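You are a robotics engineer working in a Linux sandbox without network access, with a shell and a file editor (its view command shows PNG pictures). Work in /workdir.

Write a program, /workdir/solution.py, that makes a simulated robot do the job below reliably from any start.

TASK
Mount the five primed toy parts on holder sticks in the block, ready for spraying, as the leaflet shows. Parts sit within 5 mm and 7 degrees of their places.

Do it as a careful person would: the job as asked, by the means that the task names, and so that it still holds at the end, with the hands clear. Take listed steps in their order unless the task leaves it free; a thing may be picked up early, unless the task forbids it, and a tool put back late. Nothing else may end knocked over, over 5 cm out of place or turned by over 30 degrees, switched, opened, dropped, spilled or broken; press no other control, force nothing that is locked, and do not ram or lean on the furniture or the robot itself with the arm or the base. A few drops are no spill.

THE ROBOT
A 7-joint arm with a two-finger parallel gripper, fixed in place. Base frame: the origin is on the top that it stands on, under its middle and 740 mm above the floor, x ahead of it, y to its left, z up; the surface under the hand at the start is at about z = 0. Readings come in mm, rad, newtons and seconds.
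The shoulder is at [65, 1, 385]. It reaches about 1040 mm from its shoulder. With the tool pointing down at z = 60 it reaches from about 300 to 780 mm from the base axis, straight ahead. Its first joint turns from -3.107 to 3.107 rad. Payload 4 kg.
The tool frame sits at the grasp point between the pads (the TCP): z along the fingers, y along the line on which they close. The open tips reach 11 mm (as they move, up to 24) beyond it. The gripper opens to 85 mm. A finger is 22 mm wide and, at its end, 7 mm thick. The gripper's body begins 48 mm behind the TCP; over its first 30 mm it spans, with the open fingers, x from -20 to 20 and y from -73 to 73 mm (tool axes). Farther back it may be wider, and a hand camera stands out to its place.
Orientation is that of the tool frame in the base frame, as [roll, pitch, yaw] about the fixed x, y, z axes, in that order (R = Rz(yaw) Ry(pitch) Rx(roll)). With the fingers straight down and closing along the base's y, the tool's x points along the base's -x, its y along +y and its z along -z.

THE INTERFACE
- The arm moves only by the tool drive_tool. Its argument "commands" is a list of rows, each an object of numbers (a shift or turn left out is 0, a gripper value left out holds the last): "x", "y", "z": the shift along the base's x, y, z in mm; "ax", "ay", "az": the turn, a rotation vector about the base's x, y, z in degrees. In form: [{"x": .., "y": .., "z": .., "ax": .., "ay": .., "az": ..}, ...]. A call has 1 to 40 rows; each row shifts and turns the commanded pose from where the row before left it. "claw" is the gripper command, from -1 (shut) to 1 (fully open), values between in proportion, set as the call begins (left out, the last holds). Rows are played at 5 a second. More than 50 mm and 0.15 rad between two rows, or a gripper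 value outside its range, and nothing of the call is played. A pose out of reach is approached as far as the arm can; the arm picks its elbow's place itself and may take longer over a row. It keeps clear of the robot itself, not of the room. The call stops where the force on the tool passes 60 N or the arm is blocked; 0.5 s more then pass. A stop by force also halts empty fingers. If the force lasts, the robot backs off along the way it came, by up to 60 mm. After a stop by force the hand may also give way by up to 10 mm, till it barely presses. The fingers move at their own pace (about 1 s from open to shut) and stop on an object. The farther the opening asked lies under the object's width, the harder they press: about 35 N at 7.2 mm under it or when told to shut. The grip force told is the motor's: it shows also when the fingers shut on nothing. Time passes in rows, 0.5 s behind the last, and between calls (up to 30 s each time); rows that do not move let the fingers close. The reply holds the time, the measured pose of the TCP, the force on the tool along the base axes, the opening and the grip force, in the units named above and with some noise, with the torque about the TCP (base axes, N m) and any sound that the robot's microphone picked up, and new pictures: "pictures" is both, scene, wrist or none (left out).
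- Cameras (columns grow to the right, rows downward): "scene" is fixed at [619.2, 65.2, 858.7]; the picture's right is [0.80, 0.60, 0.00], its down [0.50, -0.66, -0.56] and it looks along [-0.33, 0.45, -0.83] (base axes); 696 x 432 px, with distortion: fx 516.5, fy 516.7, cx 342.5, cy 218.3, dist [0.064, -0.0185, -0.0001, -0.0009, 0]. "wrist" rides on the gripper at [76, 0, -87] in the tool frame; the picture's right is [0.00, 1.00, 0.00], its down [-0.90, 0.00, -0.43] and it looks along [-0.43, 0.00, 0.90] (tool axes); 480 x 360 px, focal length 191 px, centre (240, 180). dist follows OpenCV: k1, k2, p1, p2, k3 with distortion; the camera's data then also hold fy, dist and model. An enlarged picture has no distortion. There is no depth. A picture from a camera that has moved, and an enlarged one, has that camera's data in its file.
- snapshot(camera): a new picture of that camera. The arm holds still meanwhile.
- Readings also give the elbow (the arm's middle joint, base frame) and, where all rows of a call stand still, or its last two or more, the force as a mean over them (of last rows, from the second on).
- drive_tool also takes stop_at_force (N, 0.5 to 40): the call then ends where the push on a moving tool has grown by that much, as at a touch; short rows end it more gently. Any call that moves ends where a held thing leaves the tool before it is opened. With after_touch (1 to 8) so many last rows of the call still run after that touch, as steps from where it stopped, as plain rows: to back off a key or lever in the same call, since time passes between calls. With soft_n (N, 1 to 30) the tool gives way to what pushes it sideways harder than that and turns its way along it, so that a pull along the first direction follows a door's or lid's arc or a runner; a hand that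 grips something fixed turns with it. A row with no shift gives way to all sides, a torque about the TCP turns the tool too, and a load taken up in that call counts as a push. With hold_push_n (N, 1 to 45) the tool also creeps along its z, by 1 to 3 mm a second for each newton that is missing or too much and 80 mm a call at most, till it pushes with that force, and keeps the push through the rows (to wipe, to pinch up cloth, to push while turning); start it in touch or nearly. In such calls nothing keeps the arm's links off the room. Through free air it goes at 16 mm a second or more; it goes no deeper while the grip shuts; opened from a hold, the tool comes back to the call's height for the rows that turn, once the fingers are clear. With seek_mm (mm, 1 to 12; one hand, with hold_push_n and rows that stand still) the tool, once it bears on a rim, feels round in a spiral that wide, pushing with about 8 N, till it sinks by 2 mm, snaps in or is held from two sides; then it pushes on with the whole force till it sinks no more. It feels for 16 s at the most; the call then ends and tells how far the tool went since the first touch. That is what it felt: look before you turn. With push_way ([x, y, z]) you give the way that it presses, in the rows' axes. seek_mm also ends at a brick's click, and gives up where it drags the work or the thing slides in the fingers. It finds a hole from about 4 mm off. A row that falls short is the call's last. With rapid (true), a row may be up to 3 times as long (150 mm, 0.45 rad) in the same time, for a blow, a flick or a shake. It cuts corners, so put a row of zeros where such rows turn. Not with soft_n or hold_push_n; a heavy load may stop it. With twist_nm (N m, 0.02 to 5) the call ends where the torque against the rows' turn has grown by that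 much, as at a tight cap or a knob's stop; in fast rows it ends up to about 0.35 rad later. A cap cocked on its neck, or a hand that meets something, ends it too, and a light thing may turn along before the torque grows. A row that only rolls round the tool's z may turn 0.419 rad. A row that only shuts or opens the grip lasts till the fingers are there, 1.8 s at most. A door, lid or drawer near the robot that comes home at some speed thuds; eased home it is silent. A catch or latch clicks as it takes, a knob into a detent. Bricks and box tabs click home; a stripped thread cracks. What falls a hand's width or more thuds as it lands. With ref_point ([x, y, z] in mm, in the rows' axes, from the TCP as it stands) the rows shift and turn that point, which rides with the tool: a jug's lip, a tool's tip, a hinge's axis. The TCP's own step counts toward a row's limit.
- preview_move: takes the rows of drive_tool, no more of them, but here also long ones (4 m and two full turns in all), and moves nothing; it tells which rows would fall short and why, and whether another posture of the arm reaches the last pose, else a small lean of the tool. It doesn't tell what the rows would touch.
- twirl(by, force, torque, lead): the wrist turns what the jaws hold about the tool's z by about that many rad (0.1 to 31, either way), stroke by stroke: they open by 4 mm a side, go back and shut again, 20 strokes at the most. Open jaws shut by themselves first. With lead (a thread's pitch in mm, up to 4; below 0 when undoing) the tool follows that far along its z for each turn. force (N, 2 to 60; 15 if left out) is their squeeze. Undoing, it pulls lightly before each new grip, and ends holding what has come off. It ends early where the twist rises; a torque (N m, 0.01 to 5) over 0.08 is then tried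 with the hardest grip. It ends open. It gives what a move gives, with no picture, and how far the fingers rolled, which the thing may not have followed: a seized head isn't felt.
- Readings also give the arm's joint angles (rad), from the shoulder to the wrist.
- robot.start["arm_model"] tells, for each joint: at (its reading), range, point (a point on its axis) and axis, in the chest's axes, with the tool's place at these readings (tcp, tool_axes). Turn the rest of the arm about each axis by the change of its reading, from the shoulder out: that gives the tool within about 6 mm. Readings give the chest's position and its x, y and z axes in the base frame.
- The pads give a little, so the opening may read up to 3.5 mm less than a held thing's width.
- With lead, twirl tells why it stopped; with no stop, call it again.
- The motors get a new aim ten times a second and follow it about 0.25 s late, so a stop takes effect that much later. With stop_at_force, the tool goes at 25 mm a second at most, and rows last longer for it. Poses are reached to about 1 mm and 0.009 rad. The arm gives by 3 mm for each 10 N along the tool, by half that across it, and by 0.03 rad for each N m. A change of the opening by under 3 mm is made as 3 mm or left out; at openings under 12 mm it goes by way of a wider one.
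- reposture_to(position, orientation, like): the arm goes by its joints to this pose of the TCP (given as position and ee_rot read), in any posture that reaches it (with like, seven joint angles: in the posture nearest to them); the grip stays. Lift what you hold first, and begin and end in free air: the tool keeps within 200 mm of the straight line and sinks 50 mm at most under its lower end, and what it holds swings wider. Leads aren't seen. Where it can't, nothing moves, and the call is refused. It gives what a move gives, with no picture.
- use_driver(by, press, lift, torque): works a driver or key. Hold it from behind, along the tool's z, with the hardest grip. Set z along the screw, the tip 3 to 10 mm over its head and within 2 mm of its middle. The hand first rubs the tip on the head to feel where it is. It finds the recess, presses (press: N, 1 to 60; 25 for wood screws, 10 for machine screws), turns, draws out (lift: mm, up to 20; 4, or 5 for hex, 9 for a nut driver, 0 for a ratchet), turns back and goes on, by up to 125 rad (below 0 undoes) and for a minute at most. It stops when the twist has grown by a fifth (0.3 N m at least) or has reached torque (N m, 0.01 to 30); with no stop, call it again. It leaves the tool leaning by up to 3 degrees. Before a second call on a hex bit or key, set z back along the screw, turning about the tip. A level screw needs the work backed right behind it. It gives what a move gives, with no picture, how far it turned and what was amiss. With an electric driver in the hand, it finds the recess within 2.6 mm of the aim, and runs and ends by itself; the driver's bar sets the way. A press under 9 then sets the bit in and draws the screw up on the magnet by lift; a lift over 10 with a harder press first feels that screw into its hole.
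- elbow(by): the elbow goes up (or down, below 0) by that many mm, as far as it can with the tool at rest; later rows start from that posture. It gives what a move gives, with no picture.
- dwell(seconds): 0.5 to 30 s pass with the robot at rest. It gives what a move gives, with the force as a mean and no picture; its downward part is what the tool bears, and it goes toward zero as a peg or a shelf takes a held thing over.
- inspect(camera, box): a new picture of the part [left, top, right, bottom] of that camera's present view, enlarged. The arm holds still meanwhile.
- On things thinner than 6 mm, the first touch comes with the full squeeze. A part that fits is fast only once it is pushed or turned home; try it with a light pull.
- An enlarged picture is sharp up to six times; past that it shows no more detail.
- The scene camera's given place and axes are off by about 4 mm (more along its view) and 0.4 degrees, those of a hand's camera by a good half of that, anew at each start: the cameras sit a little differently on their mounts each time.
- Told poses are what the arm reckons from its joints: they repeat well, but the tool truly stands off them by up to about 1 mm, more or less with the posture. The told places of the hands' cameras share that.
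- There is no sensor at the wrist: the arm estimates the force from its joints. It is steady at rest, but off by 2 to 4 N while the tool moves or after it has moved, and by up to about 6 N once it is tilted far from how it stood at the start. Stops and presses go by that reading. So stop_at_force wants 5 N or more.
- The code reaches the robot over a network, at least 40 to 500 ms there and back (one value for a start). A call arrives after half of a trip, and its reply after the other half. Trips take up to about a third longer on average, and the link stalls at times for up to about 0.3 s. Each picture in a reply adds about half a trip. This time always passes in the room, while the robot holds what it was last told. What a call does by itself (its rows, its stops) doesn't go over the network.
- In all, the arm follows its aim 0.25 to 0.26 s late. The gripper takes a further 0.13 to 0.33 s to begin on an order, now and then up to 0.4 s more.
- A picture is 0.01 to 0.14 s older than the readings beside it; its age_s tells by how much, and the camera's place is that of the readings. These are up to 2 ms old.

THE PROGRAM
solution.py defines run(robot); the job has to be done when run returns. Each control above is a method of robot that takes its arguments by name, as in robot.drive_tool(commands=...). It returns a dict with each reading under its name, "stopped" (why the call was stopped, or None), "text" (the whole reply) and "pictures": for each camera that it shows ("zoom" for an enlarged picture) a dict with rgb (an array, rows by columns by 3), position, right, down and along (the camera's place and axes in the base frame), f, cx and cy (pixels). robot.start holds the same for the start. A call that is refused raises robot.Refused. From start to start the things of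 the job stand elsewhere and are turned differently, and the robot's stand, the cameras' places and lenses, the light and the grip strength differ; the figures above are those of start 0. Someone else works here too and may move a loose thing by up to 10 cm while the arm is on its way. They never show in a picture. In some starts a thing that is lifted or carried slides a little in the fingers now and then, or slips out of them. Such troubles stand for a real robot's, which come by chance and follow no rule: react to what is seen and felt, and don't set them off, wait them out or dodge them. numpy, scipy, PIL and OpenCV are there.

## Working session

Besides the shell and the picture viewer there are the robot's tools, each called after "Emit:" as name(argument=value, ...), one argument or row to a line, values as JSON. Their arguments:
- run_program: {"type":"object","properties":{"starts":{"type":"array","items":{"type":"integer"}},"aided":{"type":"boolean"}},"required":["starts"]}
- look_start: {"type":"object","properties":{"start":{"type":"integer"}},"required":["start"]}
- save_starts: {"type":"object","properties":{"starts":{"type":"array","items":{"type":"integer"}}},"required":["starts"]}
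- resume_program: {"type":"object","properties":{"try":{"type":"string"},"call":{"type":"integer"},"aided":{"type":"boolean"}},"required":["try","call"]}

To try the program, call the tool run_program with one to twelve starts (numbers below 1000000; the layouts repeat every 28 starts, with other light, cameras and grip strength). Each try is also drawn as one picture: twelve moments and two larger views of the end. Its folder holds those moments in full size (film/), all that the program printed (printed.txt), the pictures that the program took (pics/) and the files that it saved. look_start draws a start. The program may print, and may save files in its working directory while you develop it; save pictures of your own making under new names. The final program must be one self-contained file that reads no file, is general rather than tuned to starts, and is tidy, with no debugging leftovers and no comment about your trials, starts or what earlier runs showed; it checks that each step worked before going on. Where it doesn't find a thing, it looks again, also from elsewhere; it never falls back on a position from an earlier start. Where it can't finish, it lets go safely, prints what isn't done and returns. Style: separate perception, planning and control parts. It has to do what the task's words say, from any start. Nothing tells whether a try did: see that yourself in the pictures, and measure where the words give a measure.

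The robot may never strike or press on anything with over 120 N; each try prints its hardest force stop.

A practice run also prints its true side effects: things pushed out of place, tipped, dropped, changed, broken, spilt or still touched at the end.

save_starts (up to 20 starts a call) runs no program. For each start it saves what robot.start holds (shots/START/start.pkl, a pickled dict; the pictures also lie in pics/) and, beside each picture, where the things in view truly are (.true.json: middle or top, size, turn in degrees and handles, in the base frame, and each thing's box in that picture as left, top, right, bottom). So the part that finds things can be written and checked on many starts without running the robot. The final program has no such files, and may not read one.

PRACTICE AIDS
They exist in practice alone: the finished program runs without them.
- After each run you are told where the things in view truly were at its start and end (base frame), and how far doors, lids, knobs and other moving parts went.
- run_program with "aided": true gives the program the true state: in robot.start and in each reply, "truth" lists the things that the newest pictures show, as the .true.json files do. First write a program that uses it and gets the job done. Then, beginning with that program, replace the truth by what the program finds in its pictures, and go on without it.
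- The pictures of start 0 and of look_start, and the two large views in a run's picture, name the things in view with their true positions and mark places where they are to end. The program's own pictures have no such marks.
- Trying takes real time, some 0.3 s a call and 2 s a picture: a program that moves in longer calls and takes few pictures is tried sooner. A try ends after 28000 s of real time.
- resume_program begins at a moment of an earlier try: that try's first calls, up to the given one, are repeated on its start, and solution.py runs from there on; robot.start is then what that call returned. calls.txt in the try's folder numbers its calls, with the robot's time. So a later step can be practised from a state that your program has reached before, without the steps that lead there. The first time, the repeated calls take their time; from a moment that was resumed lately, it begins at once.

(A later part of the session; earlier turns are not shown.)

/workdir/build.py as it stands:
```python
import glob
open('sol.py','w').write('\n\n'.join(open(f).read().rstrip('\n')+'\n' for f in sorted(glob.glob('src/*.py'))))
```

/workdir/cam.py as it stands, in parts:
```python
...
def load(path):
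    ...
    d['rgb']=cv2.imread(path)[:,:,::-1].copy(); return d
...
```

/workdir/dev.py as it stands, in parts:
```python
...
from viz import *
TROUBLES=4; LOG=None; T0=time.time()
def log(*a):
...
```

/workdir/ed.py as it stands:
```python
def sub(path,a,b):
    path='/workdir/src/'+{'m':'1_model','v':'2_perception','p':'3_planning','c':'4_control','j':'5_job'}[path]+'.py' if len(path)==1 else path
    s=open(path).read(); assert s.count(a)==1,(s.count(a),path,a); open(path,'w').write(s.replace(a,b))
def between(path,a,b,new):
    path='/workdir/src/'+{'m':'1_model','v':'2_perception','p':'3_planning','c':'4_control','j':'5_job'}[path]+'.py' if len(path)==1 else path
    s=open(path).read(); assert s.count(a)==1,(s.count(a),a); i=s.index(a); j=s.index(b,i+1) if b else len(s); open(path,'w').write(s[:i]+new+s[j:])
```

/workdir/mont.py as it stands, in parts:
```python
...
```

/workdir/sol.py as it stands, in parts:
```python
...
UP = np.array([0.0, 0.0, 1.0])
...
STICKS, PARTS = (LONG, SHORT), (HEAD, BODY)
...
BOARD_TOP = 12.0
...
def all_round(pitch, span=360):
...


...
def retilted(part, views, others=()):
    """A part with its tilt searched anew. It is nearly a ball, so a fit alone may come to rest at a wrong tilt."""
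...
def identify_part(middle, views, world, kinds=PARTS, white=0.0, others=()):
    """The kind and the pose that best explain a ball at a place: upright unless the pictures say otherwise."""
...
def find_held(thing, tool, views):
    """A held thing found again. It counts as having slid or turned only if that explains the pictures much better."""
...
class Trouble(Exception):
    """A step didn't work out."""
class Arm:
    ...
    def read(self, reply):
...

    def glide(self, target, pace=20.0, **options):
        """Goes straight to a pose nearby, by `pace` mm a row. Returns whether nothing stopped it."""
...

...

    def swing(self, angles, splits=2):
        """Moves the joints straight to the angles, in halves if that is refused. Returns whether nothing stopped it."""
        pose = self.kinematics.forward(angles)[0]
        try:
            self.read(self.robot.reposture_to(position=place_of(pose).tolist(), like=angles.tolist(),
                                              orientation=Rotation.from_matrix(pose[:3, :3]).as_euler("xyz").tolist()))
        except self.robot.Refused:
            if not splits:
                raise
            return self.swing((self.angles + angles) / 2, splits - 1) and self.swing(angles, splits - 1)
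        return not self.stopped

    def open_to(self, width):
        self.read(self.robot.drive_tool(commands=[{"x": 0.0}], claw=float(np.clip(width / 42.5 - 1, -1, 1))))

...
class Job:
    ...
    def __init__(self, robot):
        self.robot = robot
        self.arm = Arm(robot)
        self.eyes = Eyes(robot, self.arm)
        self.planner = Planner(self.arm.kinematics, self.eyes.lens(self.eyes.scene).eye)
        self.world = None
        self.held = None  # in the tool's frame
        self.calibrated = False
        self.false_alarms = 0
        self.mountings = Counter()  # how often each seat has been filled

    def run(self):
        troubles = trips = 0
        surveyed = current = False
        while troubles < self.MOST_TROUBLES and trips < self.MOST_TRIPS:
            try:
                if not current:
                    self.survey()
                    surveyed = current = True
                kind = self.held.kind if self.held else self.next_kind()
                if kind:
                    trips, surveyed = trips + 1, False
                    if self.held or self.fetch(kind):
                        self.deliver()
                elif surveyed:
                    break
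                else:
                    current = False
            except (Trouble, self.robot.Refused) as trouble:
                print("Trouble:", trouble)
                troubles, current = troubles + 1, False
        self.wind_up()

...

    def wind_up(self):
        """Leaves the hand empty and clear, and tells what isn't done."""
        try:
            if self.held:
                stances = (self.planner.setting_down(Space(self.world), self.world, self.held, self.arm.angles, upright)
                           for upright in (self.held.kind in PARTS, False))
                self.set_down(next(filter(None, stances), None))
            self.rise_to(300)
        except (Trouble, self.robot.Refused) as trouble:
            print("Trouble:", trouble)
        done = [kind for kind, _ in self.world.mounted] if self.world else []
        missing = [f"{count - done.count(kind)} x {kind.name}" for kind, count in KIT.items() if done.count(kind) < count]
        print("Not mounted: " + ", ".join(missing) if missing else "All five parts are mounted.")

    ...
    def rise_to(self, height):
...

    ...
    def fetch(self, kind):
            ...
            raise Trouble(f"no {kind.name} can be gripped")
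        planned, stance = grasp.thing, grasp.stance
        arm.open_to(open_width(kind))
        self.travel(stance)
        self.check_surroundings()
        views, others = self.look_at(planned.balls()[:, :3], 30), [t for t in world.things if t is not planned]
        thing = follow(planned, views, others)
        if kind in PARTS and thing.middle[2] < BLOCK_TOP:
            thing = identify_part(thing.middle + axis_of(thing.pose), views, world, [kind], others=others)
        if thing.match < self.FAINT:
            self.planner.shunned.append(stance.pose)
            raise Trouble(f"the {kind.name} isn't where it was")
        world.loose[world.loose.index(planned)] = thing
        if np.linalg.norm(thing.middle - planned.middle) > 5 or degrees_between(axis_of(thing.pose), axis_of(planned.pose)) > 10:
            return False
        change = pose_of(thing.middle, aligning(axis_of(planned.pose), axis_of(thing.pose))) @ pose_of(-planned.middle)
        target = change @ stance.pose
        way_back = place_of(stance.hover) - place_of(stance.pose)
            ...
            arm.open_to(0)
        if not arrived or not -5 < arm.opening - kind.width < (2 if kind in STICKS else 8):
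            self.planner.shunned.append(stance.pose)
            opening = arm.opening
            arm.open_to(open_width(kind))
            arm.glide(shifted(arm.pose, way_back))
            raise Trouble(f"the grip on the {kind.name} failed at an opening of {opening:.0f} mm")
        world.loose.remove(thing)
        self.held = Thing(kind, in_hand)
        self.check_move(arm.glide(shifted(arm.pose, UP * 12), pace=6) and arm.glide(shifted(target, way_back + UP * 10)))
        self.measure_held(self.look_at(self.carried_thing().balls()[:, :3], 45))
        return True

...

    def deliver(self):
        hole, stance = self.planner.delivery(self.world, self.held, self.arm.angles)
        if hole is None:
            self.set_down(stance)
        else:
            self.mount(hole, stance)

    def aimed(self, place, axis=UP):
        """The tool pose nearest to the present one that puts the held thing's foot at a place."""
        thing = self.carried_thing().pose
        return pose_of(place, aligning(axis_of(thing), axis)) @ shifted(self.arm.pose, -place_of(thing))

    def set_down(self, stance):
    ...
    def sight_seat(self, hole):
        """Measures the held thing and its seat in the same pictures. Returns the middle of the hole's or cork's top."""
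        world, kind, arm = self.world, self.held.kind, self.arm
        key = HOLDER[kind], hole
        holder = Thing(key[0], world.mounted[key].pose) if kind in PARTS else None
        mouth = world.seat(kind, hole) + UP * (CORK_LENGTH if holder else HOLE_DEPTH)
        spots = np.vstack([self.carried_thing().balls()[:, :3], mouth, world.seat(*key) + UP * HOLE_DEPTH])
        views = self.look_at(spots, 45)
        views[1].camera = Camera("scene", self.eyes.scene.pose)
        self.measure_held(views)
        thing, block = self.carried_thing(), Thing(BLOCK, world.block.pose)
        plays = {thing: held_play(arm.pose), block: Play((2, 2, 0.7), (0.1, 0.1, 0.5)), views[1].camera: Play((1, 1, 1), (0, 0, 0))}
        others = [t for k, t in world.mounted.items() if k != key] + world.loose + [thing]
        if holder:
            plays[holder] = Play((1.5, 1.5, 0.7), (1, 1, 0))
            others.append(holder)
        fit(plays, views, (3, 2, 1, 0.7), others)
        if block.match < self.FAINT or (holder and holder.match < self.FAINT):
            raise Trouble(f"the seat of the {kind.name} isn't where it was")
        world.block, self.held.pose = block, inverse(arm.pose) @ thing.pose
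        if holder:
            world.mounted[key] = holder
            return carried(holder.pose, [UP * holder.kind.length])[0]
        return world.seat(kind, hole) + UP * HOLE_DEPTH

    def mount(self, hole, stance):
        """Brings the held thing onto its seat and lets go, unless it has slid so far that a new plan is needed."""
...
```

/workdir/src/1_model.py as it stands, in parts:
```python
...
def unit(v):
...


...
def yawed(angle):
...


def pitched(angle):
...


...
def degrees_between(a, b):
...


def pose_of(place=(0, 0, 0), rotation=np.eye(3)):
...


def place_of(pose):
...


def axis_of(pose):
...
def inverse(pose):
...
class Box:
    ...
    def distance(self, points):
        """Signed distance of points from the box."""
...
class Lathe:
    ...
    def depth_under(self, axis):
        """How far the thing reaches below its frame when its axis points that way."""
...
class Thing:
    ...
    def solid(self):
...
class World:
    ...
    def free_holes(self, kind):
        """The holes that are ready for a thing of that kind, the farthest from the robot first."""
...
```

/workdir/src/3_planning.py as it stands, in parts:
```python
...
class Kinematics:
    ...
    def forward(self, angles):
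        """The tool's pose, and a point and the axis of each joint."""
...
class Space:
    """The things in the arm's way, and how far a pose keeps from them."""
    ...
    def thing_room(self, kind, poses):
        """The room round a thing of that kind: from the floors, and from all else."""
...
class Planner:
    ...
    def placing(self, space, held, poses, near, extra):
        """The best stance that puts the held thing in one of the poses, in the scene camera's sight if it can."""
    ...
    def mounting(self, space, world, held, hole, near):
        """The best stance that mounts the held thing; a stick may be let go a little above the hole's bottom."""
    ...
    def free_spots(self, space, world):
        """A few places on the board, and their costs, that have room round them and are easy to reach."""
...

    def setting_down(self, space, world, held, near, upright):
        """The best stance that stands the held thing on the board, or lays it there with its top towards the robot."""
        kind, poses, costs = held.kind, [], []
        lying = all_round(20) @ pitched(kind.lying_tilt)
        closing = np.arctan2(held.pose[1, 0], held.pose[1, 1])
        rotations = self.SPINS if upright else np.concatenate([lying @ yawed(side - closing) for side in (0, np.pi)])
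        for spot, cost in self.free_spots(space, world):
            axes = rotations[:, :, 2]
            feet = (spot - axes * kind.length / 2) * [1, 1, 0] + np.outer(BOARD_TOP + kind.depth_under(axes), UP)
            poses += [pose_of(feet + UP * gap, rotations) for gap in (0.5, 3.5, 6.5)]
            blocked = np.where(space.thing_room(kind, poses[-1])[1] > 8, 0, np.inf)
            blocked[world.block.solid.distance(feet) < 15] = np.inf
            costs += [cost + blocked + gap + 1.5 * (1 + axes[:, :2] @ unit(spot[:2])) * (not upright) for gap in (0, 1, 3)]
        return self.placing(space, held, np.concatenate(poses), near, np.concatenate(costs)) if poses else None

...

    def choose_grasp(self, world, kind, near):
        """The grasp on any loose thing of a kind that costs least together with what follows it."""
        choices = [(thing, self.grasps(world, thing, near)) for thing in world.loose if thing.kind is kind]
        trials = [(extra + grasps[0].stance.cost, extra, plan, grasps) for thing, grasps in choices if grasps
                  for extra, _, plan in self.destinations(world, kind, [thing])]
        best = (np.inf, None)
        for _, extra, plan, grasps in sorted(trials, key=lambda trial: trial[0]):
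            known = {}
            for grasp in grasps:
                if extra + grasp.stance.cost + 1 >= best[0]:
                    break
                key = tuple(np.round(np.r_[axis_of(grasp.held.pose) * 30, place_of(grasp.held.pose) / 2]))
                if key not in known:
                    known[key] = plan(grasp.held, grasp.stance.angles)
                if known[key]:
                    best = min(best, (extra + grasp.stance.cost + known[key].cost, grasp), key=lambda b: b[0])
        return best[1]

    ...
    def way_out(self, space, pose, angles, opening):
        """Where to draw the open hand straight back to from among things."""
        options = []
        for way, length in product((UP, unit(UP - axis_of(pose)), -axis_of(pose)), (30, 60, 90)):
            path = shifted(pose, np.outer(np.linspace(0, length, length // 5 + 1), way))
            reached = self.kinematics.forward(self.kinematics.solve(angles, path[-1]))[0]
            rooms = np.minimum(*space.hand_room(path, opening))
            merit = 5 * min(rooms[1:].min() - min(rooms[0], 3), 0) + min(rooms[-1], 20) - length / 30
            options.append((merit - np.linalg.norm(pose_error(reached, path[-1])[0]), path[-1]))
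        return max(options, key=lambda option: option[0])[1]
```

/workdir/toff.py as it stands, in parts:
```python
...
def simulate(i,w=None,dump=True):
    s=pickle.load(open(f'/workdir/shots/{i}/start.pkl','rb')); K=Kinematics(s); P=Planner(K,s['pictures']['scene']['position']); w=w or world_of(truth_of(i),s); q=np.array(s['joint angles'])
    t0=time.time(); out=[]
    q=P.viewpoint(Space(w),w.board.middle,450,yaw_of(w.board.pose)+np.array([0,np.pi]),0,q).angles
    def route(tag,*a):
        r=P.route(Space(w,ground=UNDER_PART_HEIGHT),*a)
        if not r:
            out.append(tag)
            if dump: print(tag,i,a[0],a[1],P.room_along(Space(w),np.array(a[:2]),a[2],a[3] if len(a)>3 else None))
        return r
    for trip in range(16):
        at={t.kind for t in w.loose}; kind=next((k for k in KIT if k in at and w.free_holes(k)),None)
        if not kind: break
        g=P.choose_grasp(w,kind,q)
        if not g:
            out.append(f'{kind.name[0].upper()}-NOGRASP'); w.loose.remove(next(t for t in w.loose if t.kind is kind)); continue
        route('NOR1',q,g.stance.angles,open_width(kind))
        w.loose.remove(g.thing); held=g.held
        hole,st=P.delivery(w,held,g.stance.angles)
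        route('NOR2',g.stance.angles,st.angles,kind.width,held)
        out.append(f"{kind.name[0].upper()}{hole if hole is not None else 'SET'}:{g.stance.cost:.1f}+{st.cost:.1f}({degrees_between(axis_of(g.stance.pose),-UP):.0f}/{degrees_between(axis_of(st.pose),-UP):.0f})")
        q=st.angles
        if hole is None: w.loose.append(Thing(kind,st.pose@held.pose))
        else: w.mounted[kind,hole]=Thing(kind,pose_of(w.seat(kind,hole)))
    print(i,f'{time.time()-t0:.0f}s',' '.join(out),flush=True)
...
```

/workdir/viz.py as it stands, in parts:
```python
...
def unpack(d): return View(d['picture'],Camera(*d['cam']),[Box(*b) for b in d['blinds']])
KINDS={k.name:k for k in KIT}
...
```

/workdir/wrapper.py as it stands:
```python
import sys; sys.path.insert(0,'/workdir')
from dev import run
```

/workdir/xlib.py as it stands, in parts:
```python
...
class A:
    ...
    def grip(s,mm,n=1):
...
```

```bash
cd /workdir; cat > e2.py <<'EOF'
from ed import *
between('p','    def setting_down(','    def choose_grasp','''    def setting_down(self, space, world, held, rotations, near):
        """The best stance that puts the held thing on the board in one of the rotations, its top towards the robot."""
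        kind, axes, poses, costs = held.kind, rotations[:, :, 2], [], []
        for spot, cost in self.free_spots(space, world):
            feet = (spot - axes * kind.length / 2) * [1, 1, 0] + np.outer(BOARD_TOP + kind.depth_under(axes), UP)
            poses += [pose_of(feet + UP * gap, rotations) for gap in (0.5, 3.5, 6.5)]
            blocked = np.where(space.thing_room(kind, poses[-1])[1] > 8, 0, np.inf)
            blocked[world.block.solid.distance(feet) < 15] = np.inf
            costs += [cost + blocked + gap + 1.5 * (1 + axes[:, :2] @ unit(spot[:2])) for gap in (0, 1, 3)]
        return self.placing(space, held, np.concatenate(poses), near, np.concatenate(costs)) if poses else None

    def standing(self, _):
        return self.SPINS

    @staticmethod
    def lying(held):
        """Rotations in which a held thing lies, with the fingers about level on both sides of it."""
        rolls = np.radians([0, -25, 25, 180, 155, 205]) - np.arctan2(held.pose[1, 0], held.pose[1, 1])
        return (all_round(20)[:, None] @ pitched(held.kind.lying_tilt) @ yawed(rolls)).reshape(-1, 3, 3)

    def hanging(self, held):
        """Rotations that a held thing has with the fingers pointing down."""
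        return self.SPINS @ pitched(np.pi) @ held.pose[:3, :3]

    def destinations(self, world, kind, without=(), may_mount=True):
        """Where a held thing may go, each with its extra cost and the planning of a stance for it."""
        space = Space(world, without)
        for rank, hole in enumerate(world.free_holes(kind) if may_mount else []):
            yield 3.0 * rank, hole, lambda held, near, hole=hole: self.mounting(space, world, held, hole, near)
        for extra, way in [(4.5, self.standing)] * (kind in PARTS) + [(12.0, self.lying), (24.0, self.hanging)]:
            yield extra, None, lambda held, near, way=way: self.setting_down(space, world, held, way(held), near)

    def delivery(self, world, held, near, may_mount):
        """The hole (None for the board) and the stance that a held thing is best brought to."""
        best = (np.inf, None, None)
        for extra, hole, plan in self.destinations(world, held.kind, may_mount=may_mount):
            stance = plan(held, near) if extra < best[0] else None
            if stance and extra + stance.cost < best[0]:
                best = (extra + stance.cost, hole, stance)
        return best[1:]

''')
between('c','    def swing(','    def open_to','''    def swing(self, angles, splits=2):
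        """Moves the joints straight to the angles: in halves if that is refused, and by rows where a short piece is.
        Returns whether it got there."""
        pose = self.kinematics.forward(angles)[0]
        try:
            self.read(self.robot.reposture_to(position=place_of(pose).tolist(), like=angles.tolist(),
                                              orientation=Rotation.from_matrix(pose[:3, :3]).as_euler("xyz").tolist()))
        except self.robot.Refused:
            if not splits:
                return self.glide(pose) and abs(self.angles - angles).max() < 0.6
            return self.swing((self.angles + angles) / 2, splits - 1) and self.swing(angles, splits - 1)
        return not self.stopped

''')
sub('j','''        self.false_alarms = 0
        self.mountings''','''        self.false_alarms = 0
        self.deliveries = 0  # how often the held thing has been on its way
        self.mountings''')
sub('j','''                        self.deliver()
''','''                        current = self.deliver()
''')
between('j','    def wind_up(','        done = [kind','''    def wind_up(self):
        """Leaves the hand empty and clear, and tells what isn't done."""
        for _ in range(3):
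            try:
                if self.held:
                    self.set_down(self.planner.delivery(self.world, self.held, self.arm.angles, may_mount=False)[1])
                self.rise_to(300)
                break
            except (Trouble, self.robot.Refused) as trouble:
                print("Trouble:", trouble)
''')
between('j','    def deliver(','    def aimed','''    def deliver(self):
        """Mounts the held thing, or sets it down for a better grip. Returns whether all places are still known."""
        self.deliveries += 1
        hole, stance = self.planner.delivery(self.world, self.held, self.arm.angles, may_mount=self.deliveries <= 3)
        if hole is None:
            self.set_down(stance)
        else:
            self.mount(hole, stance)
        return hole is not None

''')
sub('j','''        self.held = Thing(kind, in_hand)
''','''        self.held, self.deliveries = Thing(kind, in_hand), 0
''')
sub('j','''        if block.match < self.FAINT or (holder and holder.match < self.FAINT):
            raise Trouble(f"the seat of the {kind.name} isn't where it was")
        world.block, self.held.pose = block, inverse(arm.pose) @ thing.pose
''','''        if (holder or block).match < self.FAINT:
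            raise Trouble(f"the seat of the {kind.name} isn't where it was")
        self.held.pose = inverse(arm.pose) @ thing.pose
        if block.match >= self.FAINT:
            world.block = block
''')
sub('j','''            thing = identify_part(thing.middle + axis_of(thing.pose), views, world, [kind], others=others)
''','''            thing = identify_part(thing.middle + axis_of(thing.pose), views, world, [kind], others=others)
''')
sub('v','''    return max(options, key=lambda option: option[0])[1]


def cork_spots''','''    part = max(options, key=lambda option: option[0])[1]
    return retilted(part, views, others) if degrees_between(axis_of(part.pose), UP) > 12 else part


def cork_spots''')
sub('toff.py','P.delivery(w,held,g.stance.angles)','P.delivery(w,held,g.stance.angles,True)')
EOF
python3 e2.py; python3 build.py
cat > t8.py <<'EOF'
from viz import *
import glob,sys,time
for p in sorted(glob.glob('runs/02[0-2]*/*_find_held.pkl'))[int(sys.argv[1])::2]:
    f=pickle.load(open(p,'rb')); k=KINDS[f['kind']]
    views=[unpack(v) for v in f['views']]; t0=Thing(k,f['pose'])
    t=find_held(t0,f['tool'],views); a=degrees_between(axis_of(t.pose),axis_of(t0.pose))
    if a>2.5 or np.linalg.norm(t.middle-t0.middle)>2.5: print(p[5:-14],k.name,(t.middle-t0.middle).round(1),f'{a:.1f} m{t.match:.2f}',flush=True)
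EOF
export OMP_NUM_THREADS=1; python3 t8.py 0 > my/r0.txt & python3 t8.py 1 > my/r1.txt; wait; sort my/r0.txt my/r1.txt
```

```text
021_start8/o021 long stick [-1.1  1.2 -2.7] 0.5 m0.72
021_start8/o034 long stick [-0.3  0.3  4.4] 6.2 m0.62
022_start34/o050 long stick [1.7 4.9 1.1] 5.0 m0.68
022_start34/o058 long stick [-0.1  2.8  1.4] 1.9 m0.70
022_start34/o120 head [-0.2  0.1 -0.3] 7.4 m0.55
022_start34/o121 head [ 0.2  1.1 -0.5] 7.9 m0.72
022_start34/o123 head [-0.4  0.1  0.4] 6.7 m0.77
022_start34/o125 head [-0.4  0.4  0.5] 5.6 m0.79
022_start34/o127 head [-0.1  0.   1.5] 13.2 m0.74
022_start34/o129 head [0.1 0.2 3.9] 16.6 m0.72
022_start34/o131 head [0.1 0.1 0.6] 15.6 m0.70
022_start34/o133 head [-0.3 -0.3 -0.3] 17.2 m0.67
022_start34/o135 head [ 0.3 -0.3  0.2] 17.4 m0.68
022_start34/o137 head [ 0.1 -0.   0.1] 17.9 m0.67
022_start34/o139 head [0.  0.1 0.1] 10.6 m0.61
022_start34/o141 head [-0.2  0.1  0.4] 9.9 m0.62
022_start36/o028 long stick [ 3.1 -1.4 -2.2] 0.9 m0.54
022_start36/o125 head [-0.4 -0.9  0.6] 6.2 m0.58
022_start36/o127 head [-0.2 -0.1  0.5] 6.0 m0.76
022_start43/o035 long stick [ 1.4 -0.6  2.4] 4.7 m0.80
022_start43/o051 short stick [ 0.1 -0.9  1.9] 3.2 m0.75
```

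```bash
cd /workdir; export OMP_NUM_THREADS=1; python3 toff.py 3 6 8 > my/r0.txt & python3 toff.py 12 26 27 > my/r1.txt; wait; cat my/r0.txt my/r1.txt; sed -i 's/^TROUBLES=4/TROUBLES=6/' dev.py; cp wrapper.py solution.py
```

```text
3 43s L0:1.4+2.0(15/75) L1:2.9+2.2(10/80) L2:5.2+2.7(9/85) S0:3.1+4.4(20/70) S1:5.2+5.6(22/75) B0:0.8+0.9(20/20) B1:2.2+2.1(50/57) H0:0.2+0.5(10/10) H1:0.2+0.8(10/10) H2:0.2+0.3(10/10)
6 38s L0:1.1+1.2(25/65) L1:1.0+2.6(15/75) L2:2.8+2.6(17/75) S0:1.9+3.4(30/60) S1:2.0+4.0(25/65) B0:0.2+0.1(10/10) B1:0.2+1.0(10/10) H0:0.2+0.2(0/0) H1:0.3+0.3(10/10) H2:0.6+0.6(20/17)
8 20s L0:0.9+1.0(35/55) L1:1.0+0.9(40/50) L2:1.3+0.5(50/40) S0:1.2+1.3(45/45) S1:2.0+1.2(50/40) B0:0.4+0.8(10/10) B1:0.2+1.0(10/10) H0:0.3+0.2(10/10) H1:0.4+0.6(20/20) H2:3.0+2.1(50/68)
12 40s L0:1.9+1.9(15/75) L1:2.9+2.0(15/75) L2:3.9+2.3(10/80) S0:2.7+2.7(20/70) S1:2.8+3.4(15/75) B0:0.4+0.7(20/20) B1:0.5+0.9(30/30) H0:0.3+0.3(20/20) H1:0.4+1.1(20/20) H2:3.2+3.0(50/86)
26 17s L2:1.0+0.9(35/55) L1:1.0+0.9(40/50) L0:2.1+0.5(55/35) S1:1.6+1.3(45/45) S0:2.1+1.0(55/35) B1:0.2+0.1(10/10) B0:0.2+1.0(0/0) H2:0.2+0.1(10/10) H1:0.3+0.4(10/10) H0:1.8+1.6(50/64)
27 23s L0:1.0+0.7(35/55) L1:0.6+0.9(30/60) L2:1.7+0.5(50/40) S0:0.9+1.7(35/55) S1:1.8+1.1(50/40) B0:0.1+0.1(10/10) B1:0.1+1.1(0/0) H0:0.2+0.2(10/10) H1:0.2+0.8(10/10) HSET:0.9+1.8(40/40) H2:0.9+4.3(20/92)
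```

Emit:
run_program(
  starts=[62,68,64,54,28,29],
)

```text
start 62: the program ran to its end; ended at 555 s after 461 calls; force stops 0; side effects: none; picture: runs/025_start62/film.png
truly, at the start (base frame, mm): stick block middle [468.0, 31.0, 32.0], turned 136.0 degrees; long holder stick middle [710.0, -20.0, 25.0], turned -134.0 degrees; long holder stick middle [644.0, -90.0, 25.0], turned -134.0 degrees; long holder stick middle [577.0, -159.0, 25.0], turned -134.0 degrees; short holder stick middle [663.0, -42.0, 25.0], turned -134.0 degrees; short holder stick middle [597.0, -111.0, 25.0], turned -134.0 degrees; primed toy head middle [433.0, 336.0, 25.0], turned 57.0 degrees; primed toy head middle [292.0, 228.0, 34.0], turned 99.0 degrees; primed toy head middle [536.0, 125.0, 34.0], turned -164.0 degrees; primed toy body middle [610.0, 74.0, 37.0], turned -118.0 degrees; primed toy body middle [369.0, 199.0, 37.0], turned 87.0 degrees; work board middle [489.0, 53.0, 12.0], turned 136.0 degrees
truly, at the end (base frame, mm): stick block middle [468.0, 31.0, 32.0], turned 136.0 degrees; long holder stick middle [403.0, 64.0, 87.0], turned 95.0 degrees; long holder stick middle [503.0, -34.0, 87.0], turned -64.0 degrees; long holder stick middle [453.0, 15.0, 87.0], turned 96.0 degrees; short holder stick middle [458.0, 71.0, 68.0], turned 105.0 degrees; short holder stick middle [509.0, 23.0, 68.0], turned 117.0 degrees; primed toy head middle [403.0, 64.0, 152.0], turned 165.0 degrees; primed toy head middle [453.0, 16.0, 152.0], turned 60.0 degrees; primed toy head middle [503.0, -34.0, 152.0], turned 145.0 degrees; primed toy body middle [509.0, 23.0, 117.0], turned -138.0 degrees; primed toy body middle [458.0, 72.0, 116.0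], turned 17.0 degrees; work board middle [489.0, 53.0, 12.0], turned 136.0 degrees; spraying stand leaflet middle [329.0, -211.0, 133.0], turned 127.0 degrees
Trouble: the head doesn't go onto its seat; All five parts are mounted. [692s]

start 68: the program ran to its end; ended at 645 s after 471 calls; force stops 0; side effects: none; picture: runs/025_start68/film.png
truly, at the start (base frame, mm): stick block middle [394.0, -41.0, 32.0], turned 149.0 degrees; long holder stick middle [712.0, -159.0, 25.0], turned -133.0 degrees; long holder stick middle [647.0, -230.0, 25.0], turned -133.0 degrees; long holder stick middle [582.0, -300.0, 25.0], turned -133.0 degrees; short holder stick middle [666.0, -182.0, 25.0], turned -133.0 degrees; short holder stick middle [601.0, -252.0, 25.0], turned -133.0 degrees; primed toy head middle [493.0, 94.0, 34.0], turned 83.0 degrees; primed toy head middle [219.0, 207.0, 16.0], turned 87.0 degrees; primed toy head middle [568.0, 18.0, 34.0], turned -176.0 degrees; primed toy body middle [272.0, 70.0, 37.0], turned -3.0 degrees; primed toy body middle [372.0, 203.0, 37.0], turned -14.0 degrees; spraying stand leaflet middle [272.0, -314.0, 133.0], turned 140.0 degrees; work board middle [490.0, -90.0, 12.0], turned 137.0 degrees
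truly, at the end (base frame, mm): stick block middle [394.0, -41.0, 32.0], turned 149.0 degrees; long holder stick middle [323.0, -23.0, 87.0], turned 85.0 degrees; long holder stick middle [383.0, -59.0, 87.0], turned 105.0 degrees; long holder stick middle [443.0, -96.0, 87.0], turned 75.0 degrees; short holder stick middle [376.0, -4.0, 68.0], turned 103.0 degrees; short holder stick middle [436.0, -39.0, 68.0], turned 126.0 degrees; primed toy head middle [443.0, -96.0, 152.0], turned -171.0 degrees; primed toy head middle [323.0, -23.0, 152.0], turned 127.0 degrees; primed toy head middle [383.0, -60.0, 152.0], turned -109.0 degrees; primed toy body middle [376.0, -4.0, 117.0], turned -4.0 degrees; primed toy body middle [436.0, -38.0, 117.0], turned -54.0 degrees; work board middle [490.0, -90.0, 12.0], turned 137.0 degrees; spraying stand leaflet middle [272.0, -314.0, 133.0], turned 140.0 degrees
All five parts are mounted. [743s]

start 64: the program ran to its end; ended at 691 s after 466 calls; force stops 0; side effects: none; picture: runs/025_start64/film.png
truly, at the start (base frame, mm): stick block middle [567.0, 49.0, 32.0], turned -91.0 degrees; long holder stick middle [489.0, -207.0, 25.0], turned 133.0 degrees; long holder stick middle [423.0, -138.0, 25.0], turned 133.0 degrees; long holder stick middle [357.0, -68.0, 25.0], turned 133.0 degrees; short holder stick middle [470.0, -159.0, 25.0], turned 133.0 degrees; short holder stick middle [404.0, -90.0, 25.0], turned 133.0 degrees; primed toy head middle [802.0, 109.0, 34.0], turned -171.0 degrees; primed toy head middle [894.0, 236.0, 17.0], turned 132.0 degrees; primed toy head middle [736.0, 210.0, 34.0], turned -131.0 degrees; primed toy body middle [691.0, -60.0, 37.0], turned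 0.0 degrees; primed toy body middle [711.0, 101.0, 37.0], turned 41.0 degrees; spraying stand leaflet middle [424.0, 246.0, 133.0], turned 43.0 degrees; work board middle [573.0, 10.0, 12.0], turned 43.0 degrees
truly, at the end (base frame, mm): stick block middle [567.0, 49.0, 32.0], turned -91.0 degrees; long holder stick middle [535.0, 179.0, 39.0], turned -59.0 degrees; long holder stick middle [590.0, 118.0, 87.0], turned -54.0 degrees; long holder stick middle [588.0, 49.0, 87.0], turned -115.0 degrees; short holder stick middle [544.0, 15.0, 68.0], turned -96.0 degrees; primed toy head middle [587.0, 48.0, 152.0], turned -162.0 degrees; primed toy head middle [894.0, 236.0, 17.0], turned 132.0 degrees; primed toy head middle [590.0, 117.0, 152.0], turned -132.0 degrees; primed toy body middle [544.0, 86.0, 117.0], turned -60.0 degrees; primed toy body middle [544.0, 15.0, 117.0], turned 22.0 degrees; spraying stand leaflet middle [424.0, 246.0, 133.0], turned 43.0 degrees; work board middle [573.0, 10.0, 12.0], turned 43.0 degrees
Trouble: the long stick isn't seen on its seat; Not all things are in sight.; A head sits askew.; Not all things are in sight.; Not mounted: 2 x long stick, 2 x head [828s]

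start 54: the program ran to its end; ended at 615 s after 359 calls; force stops 0; side effects: none; picture: runs/025_start54/film.png
truly, at the start (base frame, mm): stick block middle [310.0, 289.0, 32.0], turned 87.0 degrees; long holder stick middle [428.0, 72.0, 25.0], turned 177.0 degrees; long holder stick middle [332.0, 78.0, 25.0], turned 177.0 degrees; long holder stick middle [236.0, 83.0, 25.0], turned 177.0 degrees; short holder stick middle [381.0, 94.0, 25.0], turned 177.0 degrees; short holder stick middle [285.0, 100.0, 25.0], turned 177.0 degrees; primed toy head middle [318.0, 598.0, 34.0], turned 102.0 degrees; primed toy head middle [463.0, 681.0, 17.0], turned -61.0 degrees; primed toy head middle [390.0, 436.0, 34.0], turned -77.0 degrees; primed toy body middle [412.0, 258.0, 37.0], turned 15.0 degrees; primed toy body middle [458.0, 526.0, 37.0], turned -120.0 degrees; work board middle [340.0, 288.0, 12.0], turned 87.0 degrees; spraying stand leaflet middle [23.0, 466.0, 133.0], turned 84.0 degrees
truly, at the end (base frame, mm): stick block middle [310.0, 289.0, 32.0], turned 87.0 degrees; long holder stick middle [292.0, 360.0, 87.0], turned -46.0 degrees; long holder stick middle [288.0, 291.0, 87.0], turned -55.0 degrees; long holder stick middle [284.0, 221.0, 87.0], turned -44.0 degrees; short holder stick middle [334.0, 323.0, 68.0], turned -45.0 degrees; short holder stick middle [321.0, 125.0, 19.0], turned 2.0 degrees; primed toy head middle [318.0, 598.0, 34.0], turned 102.0 degrees; primed toy head middle [463.0, 681.0, 17.0], turned -61.0 degrees; primed toy head middle [390.0, 436.0, 34.0], turned -77.0 degrees; primed toy body middle [412.0, 258.0, 37.0], turned 15.0 degrees; primed toy body middle [458.0, 526.0, 37.0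], turned -120.0 degrees; work board middle [340.0, 288.0, 12.0], turned 87.0 degrees
truly, parts that move: teal mailer right inner wall turns from 90 (shut) to 0 (open) degrees: 0 at the start, 0 to 0 on the way, 0 at the end
Trouble: the short stick has left the fingers; Trouble: the grip on the short stick failed at an opening of 18 mm; Trouble: the grip on the short stick failed at an opening of 18 mm; Trouble: the grip on the short stick failed at an opening of 17 mm; Trouble: the grip on the short stick failed at an opening of 18 mm; Trouble: the grip on the short stick failed at an opening of 17 mm; Not mounted: 1 x short stick, 2 x body, 3 x head [691s]

start 28: the program ran to its end; ended at 532 s after 443 calls; force stops 0; side effects: none; picture: runs/025_start28/film.png
truly, at the start (base frame, mm): stick block middle [275.0, 505.0, 32.0], turned -90.0 degrees; long holder stick middle [387.0, 252.0, 25.0], turned 180.0 degrees; long holder stick middle [291.0, 252.0, 25.0], turned 180.0 degrees; long holder stick middle [195.0, 252.0, 25.0], turned 180.0 degrees; short holder stick middle [339.0, 271.0, 25.0], turned 180.0 degrees; short holder stick middle [243.0, 271.0, 25.0], turned 180.0 degrees; primed toy head middle [417.0, 368.0, 34.0], turned 37.0 degrees; primed toy head middle [200.0, 697.0, 34.0], turned -168.0 degrees; primed toy head middle [152.0, 553.0, 34.0], turned -158.0 degrees; primed toy body middle [380.0, 582.0, 37.0], turned 163.0 degrees; primed toy body middle [375.0, 479.0, 37.0], turned -21.0 degrees; work board middle [287.0, 462.0, 12.0], turned 90.0 degrees; spraying stand leaflet middle [-22.0, 452.0, 133.0], turned 90.0 degrees
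truly, at the end (base frame, mm): stick block middle [274.0, 505.0, 32.0], turned -89.0 degrees; long holder stick middle [295.0, 575.0, 87.0], turned -114.0 degrees; long holder stick middle [296.0, 505.0, 87.0], turned -116.0 degrees; long holder stick middle [298.0, 435.0, 87.0], turned -23.0 degrees; short holder stick middle [252.0, 539.0, 68.0], turned -112.0 degrees; short holder stick middle [253.0, 470.0, 68.0], turned -103.0 degrees; primed toy head middle [295.0, 576.0, 152.0], turned 67.0 degrees; primed toy head middle [298.0, 435.0, 152.0], turned -157.0 degrees; primed toy head middle [296.0, 505.0, 152.0], turned -98.0 degrees; primed toy body middle [253.0, 470.0, 117.0], turned -86.0 degrees; primed toy body middle [251.0, 539.0, 117.0], turned -50.0 degrees; work board middle [287.0, 462.0, 12.0], turned 90.0 degrees
Trouble: a head isn't where it was; All five parts are mounted. [647s]

start 29: the program ran to its end; ended at 816 s after 496 calls; force stops 0; side effects: none; picture: runs/025_start29/film.png
truly, at the start (base frame, mm): stick block middle [390.0, 411.0, 32.0], turned -103.0 degrees; long holder stick middle [534.0, 199.0, 25.0], turned -180.0 degrees; long holder stick middle [438.0, 199.0, 25.0], turned -180.0 degrees; long holder stick middle [342.0, 198.0, 25.0], turned -180.0 degrees; short holder stick middle [486.0, 218.0, 25.0], turned -180.0 degrees; short holder stick middle [390.0, 218.0, 25.0], turned -180.0 degrees; primed toy head middle [438.0, 574.0, 34.0], turned -31.0 degrees; primed toy head middle [568.0, 744.0, 34.0], turned -122.0 degrees; primed toy head middle [525.0, 445.0, 34.0], turned -73.0 degrees; primed toy body middle [395.0, 674.0, 37.0], turned -139.0 degrees; primed toy body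 middle [518.0, 538.0, 37.0], turned 78.0 degrees; spraying stand leaflet middle [163.0, 581.0, 133.0], turned 88.0 degrees; work board middle [433.0, 409.0, 12.0], turned 90.0 degrees
truly, at the end (base frame, mm): stick block middle [390.0, 411.0, 32.0], turned -103.0 degrees; long holder stick middle [427.0, 474.0, 87.0], turned -75.0 degrees; long holder stick middle [412.0, 406.0, 87.0], turned -146.0 degrees; long holder stick middle [396.0, 338.0, 87.0], turned -155.0 degrees; short holder stick middle [377.0, 450.0, 68.0], turned 146.0 degrees; primed toy head middle [412.0, 406.0, 152.0], turned -1.0 degrees; primed toy head middle [395.0, 338.0, 152.0], turned -80.0 degrees; primed toy head middle [427.0, 474.0, 152.0], turned -4.0 degrees; primed toy body middle [360.0, 382.0, 116.0], turned -169.0 degrees; primed toy body middle [377.0, 450.0, 117.0], turned 48.0 degrees; work board middle [433.0, 409.0, 12.0], turned 90.0 degrees; spraying stand leaflet middle [163.0, 581.0, 133.0], turned 88.0 degrees
A head sits askew.; All five parts are mounted. [864s]
```

```bash
cd /workdir/runs/025_start64; n=$(grep -n "PRINT" log.txt | head -1 | cut -d: -f1); sed -n "$((n-26)),$((n+30))p" log.txt | cut -c1-280; grep -n -B12 "askew" log.txt | cut -c1-250
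```

```text
  131     identify_part body@[690.4 -59.7  29.6]t0.0m0.65s4.3  o016_identify_part
  145     identify_part head@[888.8 232.9  19. ]t115.0m0.52s3.0  o017_identify_part
  145   stock ['body@[710.1 102.1  29.3]t0.0m0.66s5.0', 'body@[690.4 -59.7  29.6]t0.0m0.65s4.3', 'head@[801.2 109.6  28.5]t0.0m0.62s5.0', 'head@[735.5 209.9  28.6]t0.0m0.59s4.7', 'head@[888.8 232.9  19. ]t115.0m0.52s3.0', 'long @[ 477.3 -216.5   25.2]t88.5m0.50s3.3', 'long @[ 411
  145 fetch long stick
  154    #33 drive_tool t87 [534.3, 52.3, 360.4] open 25.6 F [-0.1, 0.2, 0.4]  
  157   travel cost 1.0 tilt 40 [-0.9   0.95  0.02  1.85  2.01 -0.81 -0.46]
  158     gone? False long @[346.  -77.4  27. ]t90.4m0.47s4.0 [[0.33, 1.0], [0.29, 0.31]] o018_gone
  159     follow long @[ 477.3 -216.6   25.1]t89.0m0.55s1.3 moved [ 0.1 -0.1 -0.1] 0.6deg per view [[0.47, 0.95], [0.75, 0.34]] o019_follow
  163    #44 drive_tool t103 [477.2, -217.1, 39.5] open 8.1 F [-1.2, -1.5, 0.6]  
  167     find_held long @[ 475.9 -216.9   91.6]t89.7m0.62s0.7 moved [-1.  -0.6  1.5] 0.7deg per view [[0.44, 0.32], [0.78, 0.34]] o020_find_held
  167 mount 0 
  177   travel cost 0.9 tilt 49 [-0.19  1.14 -0.02  1.13  2.44 -1.44  2.4 ]
  180     find_held long @[589.1 122.2 155.4]t1.1m0.52s0.5 moved [-0.3  1.1 -1.7] 1.1deg per view [[0.58, 0.33], [0.32, 0.16]] o021_find_held
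  180     joint long @[589.2 122.  155.6]t0.8m0.56s0.5 d[ 0.3 -0.5  0.2]0.3 | block@[567.1  51.1  52. ]t0.0m0.63s0.8 d[ 0.7  0.5 -0. ]0.1 | scene d[ 0.3 -0.4  0.3]0.0 o022_joint
  183     find_held long @[590.4 119.2 101.3]t39.7m0.42s0.8 moved [  0.6  -1.6 -33.6] 39.8deg per view [[0.42, 0.75], [0.0, 0.0]] o023_find_held
  183     joint long @[590.6 118.7 101.2]t39.2m0.40s0.8 d[ 0.4 -1.  -0.6]0.5 | block@[567.1  50.8  52.1]t0.0m0.61s0.7 d[-0.  -0.3  0.1]0.0 | scene d[ 0.4 -0.3  0.1]0.0 o024_joint
  184 mount 0 
  187   travel cost 0.5 tilt 9 [ 0.4   0.85  0.45  1.37  2.63 -1.13  2.45]
  190     find_held long @[593.1 121.1 151.3]t1.3m0.25s1.6 moved [-0.1 -0.3 -1. ] 1.4deg per view [[0.44, 0.8], [0.04, 0.77]] o025_find_held
  190     joint long @[593.2 121.  151.4]t1.4m0.24s1.6 d[ 0.5 -2.2 -0.8]1.4 | block@[566.7  50.9  52.1]t0.0m0.61s0.8 d[-0.4  0.   0. ]0.0 | scene d[ 0.  -0.2  0.1]0.0 o026_joint
  193     find_held long @[590.4 120.4 136.5]t0.8m0.22s1.6 moved [ 0.5 -0.5  0.7] 0.5deg per view [[0.45, 0.82], [-0.04, 0.76]] o027_find_held
  193     joint long @[590.3 120.6 136.1]t1.1m0.22s1.5 d[ 1.1 -1.2  0.4]0.9 | block@[566.7  50.8  52.1]t0.0m0.63s0.7 d[ 0. -0. -0.]0.0 | scene d[ 0.  -0.1  0.2]0.0 o028_joint
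  199   push True foot-seat [-0.1  0.7  0.1] F [-0.1, -0.3, 1.1]
  200     find_held long @[589.7 121.1 103.5]t0.0m0.25s1.2 moved [ 0.2 -0.1  0.8] 0.1deg per view [[0.49, 0.64], [-0.0, 0.59]] o029_find_held
  202    #75 drive_tool t138 [580.9, 130.2, 137.9] open 26.4 F [-0.2, -0.3, 1.2]  
  204     follow long @[595.9 114.1 102.3]t0.1m0.01s1.6 moved [ 6.3 -6.4  0.2] 0.1deg per view [[0.06, 0.79], [-0.03, 0.8]] o030_follow
  204 PRINT Trouble: the long stick isn't seen on its seat
  204 survey
  205    #79 drive_tool t141 [588.3, 120.7, 196.7] open 26.4 F [0.1, -0.6, 0.2]  
  210   travel cost 0.9 tilt 12 [-0.14  0.76 -0.04  0.91 -0.11  1.65  2.44]
  213     follow long @[588.1 119.6 102.4]t1.6m0.05s1.6 moved [-1.6 -1.   0.3] 1.6deg per view [[0.11, 0.81], [-0.02, 0.79]] o031_follow
  215     identify_stick short@[406.2 -85.5  25.6]t89.7m0.45s4.0  o032_identify_stick
  216     identify_stick long @[345.9 -76.9  26.2]t90.6m0.49s3.9  o033_identify_stick
  217     identify_stick short@[ 472.  -154.8   23.7]t89.2m0.47s4.0  o034_identify_stick
  218     identify_stick long @[ 411.7 -146.    25. ]t91.1m0.48s3.9  o035_identify_stick
  220     identify_stick short@[531.2 186.7  17.3]t90.3m0.30s3.7  o036_identify_stick
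  228     identify_part head@[802.2 111.2  27.2]t0.0m0.62s5.0  o038_identify_part
  232     identify_part head@[736.6 212.3  26.9]t0.0m0.68s4.3  o039_identify_part
  237     identify_part body@[710.5 103.3  28.2]t0.0m0.64s5.0  o040_identify_part
  242     identify_part body@[690.9 -58.6  28.4]t0.0m0.63s3.8  o041_identify_part
  248     identify_part head@[891.  234.7  18.1]t111.2m0.50s3.0  o042_identify_part
  248   stock ['head@[736.6 212.3  26.9]t0.0m0.68s4.3', 'body@[710.5 103.3  28.2]t0.0m0.64s5.0', 'body@[690.9 -58.6  28.4]t0.0m0.63s3.8', 'head@[802.2 111.2  27.2]t0.0m0.62s5.0', 'head@[891.  234.7  18.1]t111.2m0.50s3.0', 'long @[345.9 -76.9  26.2]t90.6m0.49s3.9', 'long @[ 411.7 
  256   travel cost 0.7 tilt 27 [ 0.68  0.73  0.05  1.12  0.46  1.27 -1.59]
  260     identify_stick short@[405.8 -85.4  24.8]t88.1m0.45s4.0  o043_identify_stick
  261     identify_stick short@[ 472.2 -155.3   24.7]t89.3m0.44s4.0  o044_identify_stick
  262     identify_stick long @[345.3 -76.4  25. ]t88.4m0.48s4.0  o045_identify_stick
  263     identify_stick long @[ 411.8 -146.3   25.3]t90.7m0.45s3.9  o046_identify_stick
  264     identify_stick short@[533.1 186.4  18.3]t91.7m0.33s2.8  o047_identify_stick
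  273     identify_part head@[735.4 209.8  28.9]t0.0m0.58s4.2  o049_identify_part
  278     identify_part head@[801.  109.4  28.7]t0.0m0.57s5.0  o050_identify_part
  284     identify_part body@[709.7 101.4  29.9]t0.0m0.59s6.0  o051_identify_part
  291     identify_part head@[888.1 231.8  19.8]t116.2m0.57s3.0  o052_identify_part
  297     identify_part body@[690.  -60.2  30.2]t0.0m0.58s4.6  o053_identify_part
  297   stock ['body@[709.7 101.4  29.9]t0.0m0.59s6.0', 'body@[690.  -60.2  30.2]t0.0m0.58s4.6', 'head@[735.4 209.8  28.9]t0.0m0.58s4.2', 'head@[801.  109.4  28.7]t0.0m0.57s5.0', 'head@[888.1 231.8  19.8]t116.2m0.57s3.0', 'long @[345.3 -76.4  25. ]t88.4m0.48s4.0', 'short@[405.8 -
  301   travel cost 0.4 tilt 2 [-0.39  0.33  0.    1.59 -0.02  1.25 -0.42]
  305     identify_stick short@[ 471.6 -155.5   24.1]t86.4m0.39s4.6  o054_identify_stick
  306     identify_stick short@[405.8 -86.1  25.8]t87.3m0.43s4.6  o055_identify_stick
239-  751     find_held head@[588.7  50.3 145.5]t0.2m0.68s1.0 moved [-0.   0.1  0.2] 0.2deg per view [[0.72, 0.83], [0.28, 0.14]] o141_find_held
240-  755    #420 drive_tool t632 [584.8, 45.3, 159.9] open 58.0 F [-0.2, -1.0, 1.4]  
241-  758     follow head@[586.6  48.7 146.8]t0.7m0.72s1.8 moved [-2.4 -0.9  0.9] 0.7deg per view [[0.72, 1.0], [0.72, 0.83]] o142_follow
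242-  758   book head 1 True [-2.4 -0.9  0.9] 0.7
243-  758 survey
244-  758    #424 drive_tool t635 [573.1, 27.4, 216.8] open 58.0 F [-0.4, -1.7, 0.2]  
245-  760   travel cost 0.3 tilt 12 [ 0.22  0.36 -0.02  1.59  0.22  1.1  -1.14]
246-  763     follow body@[543.9  86.5 110.2]t1.1m0.75s2.0 moved [-1.   0.3  1.3] 1.1deg per view [[0.74, 1.0], [0.77, 1.0]] o143_follow
247-  763   book body 0 True [-1.   0.3  1.3] 1.1
248-  763     follow body@[543.7  15.8 110.1]t0.5m0.73s2.0 moved [ 0.  -0.3  1.2] 0.5deg per view [[0.69, 1.0], [0.78, 1.0]] o144_follow
249-  763   book body 1 True [ 0.  -0.3  1.2] 0.5
250-  763     follow head@[589.1 117.3 147.1]t0.3m0.63s2.0 moved [-0.4 -3.1  1.2] 0.3deg per view [[0.77, 1.0], [0.49, 1.0]] o145_follow
251:  763 PRINT A head sits askew.
```

```bash
cd /workdir/runs/025_start54; n=$(grep -n "PRINT" log.txt | head -1 | cut -d: -f1); sed -n "$((n-14)),$((n+45))p" log.txt | grep -v book | cut -c1-280
```

```text
  326     joint short@[334.4 323.   97.1]t0.3m0.59s1.0 d[-0.2  0.3  0. ]0.3 | block@[310.2 289.5  52.1]t0.0m0.59s0.9 d[-0.1  0.3  0. ]0.1 | scene d[ 0.3 -0.3  0.1]0.0 o047_joint
  330   push True foot-seat [ 0.3 -0.1 -0. ] F [-1.3, 0.1, -2.0]
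  331     find_held short@[334.5 322.8  73.4]t0.3m0.54s0.6 moved [-0.1 -0.2 -0.2] 0.4deg per view [[0.18, 0.07], [0.54, 0.56]] o048_find_held
  333    #178 drive_tool t280 [341.5, 310.7, 79.6] open 26.4 F [-1.3, -0.2, -2.0]  
  335     follow short@[334.7 322.7  64.3]t0.3m0.63s1.5 moved [ 0.5 -0.4  0.2] 0.3deg per view [[0.68, 0.74], [0.59, 0.76]] o049_follow
  335 fetch short stick
  338    #182 drive_tool t284 [367.0, 264.7, 108.6] open 26.4 F [0.0, 1.0, -2.5]  
  342   travel cost 2.6 tilt 55 [-0.64  1.13  0.    2.37 -1.23  0.79 -2.73]
  344     follow short@[286.4 103.7  25.8]t89.2m0.60s1.8 moved [ 0.7 -0.9  1.1] 2.1deg per view [[0.53, 0.8], [0.66, 0.98]] o050_follow
  349    #194 drive_tool t302 [285.5, 91.5, 37.7] open 7.7 F [-0.1, 1.3, -2.1]  
  353     find_held short@[285.9 103.5  91.2]t89.9m0.61s0.5 moved [ 0.5 -0.6 -0. ] 1.0deg per view [[0.49, 0.23], [0.71, 0.26]] o051_find_held
  353 mount 0 
  357    #199 reposture_to t309 [297.6, 104.0, 120.4] open 0.0 F [-1.2, 1.5, -3.9] the held thing left the tool; the commanded pose is now the measured o stopped: the held thing left the tool; the commanded pose is now the measured one
  357 PRINT Trouble: the short stick has left the fingers
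  357 survey
  357    #200 drive_tool t310 [297.6, 103.6, 120.3] open 26.0 F [-1.5, 1.8, -3.9]  
  360   travel cost 0.7 tilt 12 [ 1.02  0.13 -0.06  1.91  0.24  1.03 -1.26]
  363     follow long @[293.4 360.5 102.6]t0.0m0.57s1.6 moved [ 0.2 -0.3  0.5] 0.0deg per view [[0.44, 0.81], [0.71, 0.79]] o052_follow
  363     follow long @[289.1 291.1 102.6]t0.2m0.61s1.6 moved [0.  0.2 0.5] 0.2deg per view [[0.51, 0.83], [0.68, 0.8]] o053_follow
  363     follow long @[285.4 221.  102.8]t0.1m0.56s1.6 moved [ 0.5 -0.1  0.6] 0.1deg per view [[0.44, 0.82], [0.68, 0.82]] o054_follow
  363     follow short@[335.2 323.2  64.7]t0.3m0.51s1.6 moved [ 0.2 -0.1  0.6] 0.3deg per view [[0.47, 0.81], [0.55, 0.75]] o055_follow
  365     identify_stick short@[204.5 224.4   3.6]t87.9m-0.02s1.1  o056_identify_stick
  367     identify_stick short@[318.  128.2  19.5]t84.2m0.40s3.8  o057_identify_stick
  369     identify_stick long @[187.  176.6  15.4]t90.2m0.34s2.6  o058_identify_stick
  371     identify_stick short@[183.6  88.1  14.5]t89.6m0.07s3.2  o059_identify_stick
  372     identify_stick short@[194.7 170.3  16.8]t85.2m0.15s3.2  o060_identify_stick
  374     identify_stick short@[189.  212.8   6.8]t91.3m0.13s0.5  o061_identify_stick
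  375     identify_stick short@[218.   83.3  18.4]t85.7m0.05s4.0  o062_identify_stick
  387     identify_part head@[390.8 436.2  28.4]t0.0m0.65s5.0  o064_identify_part
  392     identify_part body@[459.6 526.7  29.9]t0.0m0.72s4.6  o065_identify_part
  397     identify_part body@[413.6 258.5  29.6]t0.0m0.60s6.8  o066_identify_part
  401     identify_part head@[319.2 598.9  28.6]t0.0m0.68s4.1  o067_identify_part
  408     identify_part head@[464.3 675.9  20.9]t110.7m0.52s3.0  o068_identify_part
  408   stock ['body@[459.6 526.7  29.9]t0.0m0.72s4.6', 'head@[319.2 598.9  28.6]t0.0m0.68s4.1', 'head@[390.8 436.2  28.4]t0.0m0.65s5.0', 'body@[413.6 258.5  29.6]t0.0m0.60s6.8', 'head@[464.3 675.9  20.9]t110.7m0.52s3.0', 'short@[318.  128.2  19.5]t84.2m0.40s3.8'] [('long ', 2), 
  408 fetch short stick
  411    #215 drive_tool t348 [284.2, 290.7, 360.3] open 26.0 F [-0.9, -0.3, 0.4]  
  416   travel cost 4.4 tilt 60 [-0.49  1.14  0.    2.05  2.25 -1.02  0.21]
  418     follow short@[318.3 127.3  19.4]t84.9m0.59s1.7 moved [ 0.2 -0.9 -0.1] 1.0deg per view [[0.66, 0.81], [0.53, 0.92]] o069_follow
  422    #228 drive_tool t366 [327.0, 89.5, 38.2] open 17.7 F [-0.8, 1.6, -3.2]  
  423    #229 drive_tool t367 [327.0, 89.5, 38.2] open 26.4 F [-0.8, 1.4, -3.4]  
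  424 PRINT Trouble: the grip on the short stick failed at an opening of 18 mm
  424 survey
  424    #231 drive_tool t369 [326.8, 89.8, 92.8] open 26.4 F [-0.5, 1.1, -3.5]  
  429   travel cost 1.0 tilt 12 [ 1.    0.13 -0.09  1.9   0.25  1.03 -1.26]
  432     follow long @[293.3 360.4 102.5]t0.1m0.60s1.6 moved [ 0.1 -0.4  0.3] 0.1deg per view [[0.49, 0.81], [0.71, 0.8]] o070_follow
  432     follow long @[288.9 291.  102.5]t0.1m0.61s1.6 moved [-0.1  0.1  0.4] 0.1deg per view [[0.49, 0.85], [0.72, 0.81]] o071_follow
  432     follow long @[285.3 220.9 102.6]t0.1m0.56s1.6 moved [ 0.4 -0.2  0.5] 0.1deg per view [[0.45, 0.82], [0.69, 0.81]] o072_follow
  432     follow short@[335.1 323.1  64.6]t0.2m0.53s1.5 moved [ 0.1 -0.2  0.5] 0.2deg per view [[0.5, 0.8], [0.56, 0.74]] o073_follow
  434     identify_stick short@[186.8 171.6  11.4]t88.6m0.14s2.1  o074_identify_stick
  436     identify_stick long @[186.7 176.9  15. ]t90.5m0.34s2.5  o075_identify_stick
  438     identify_stick short@[319.2 128.5  19.1]t84.3m0.39s3.8  o076_identify_stick
```

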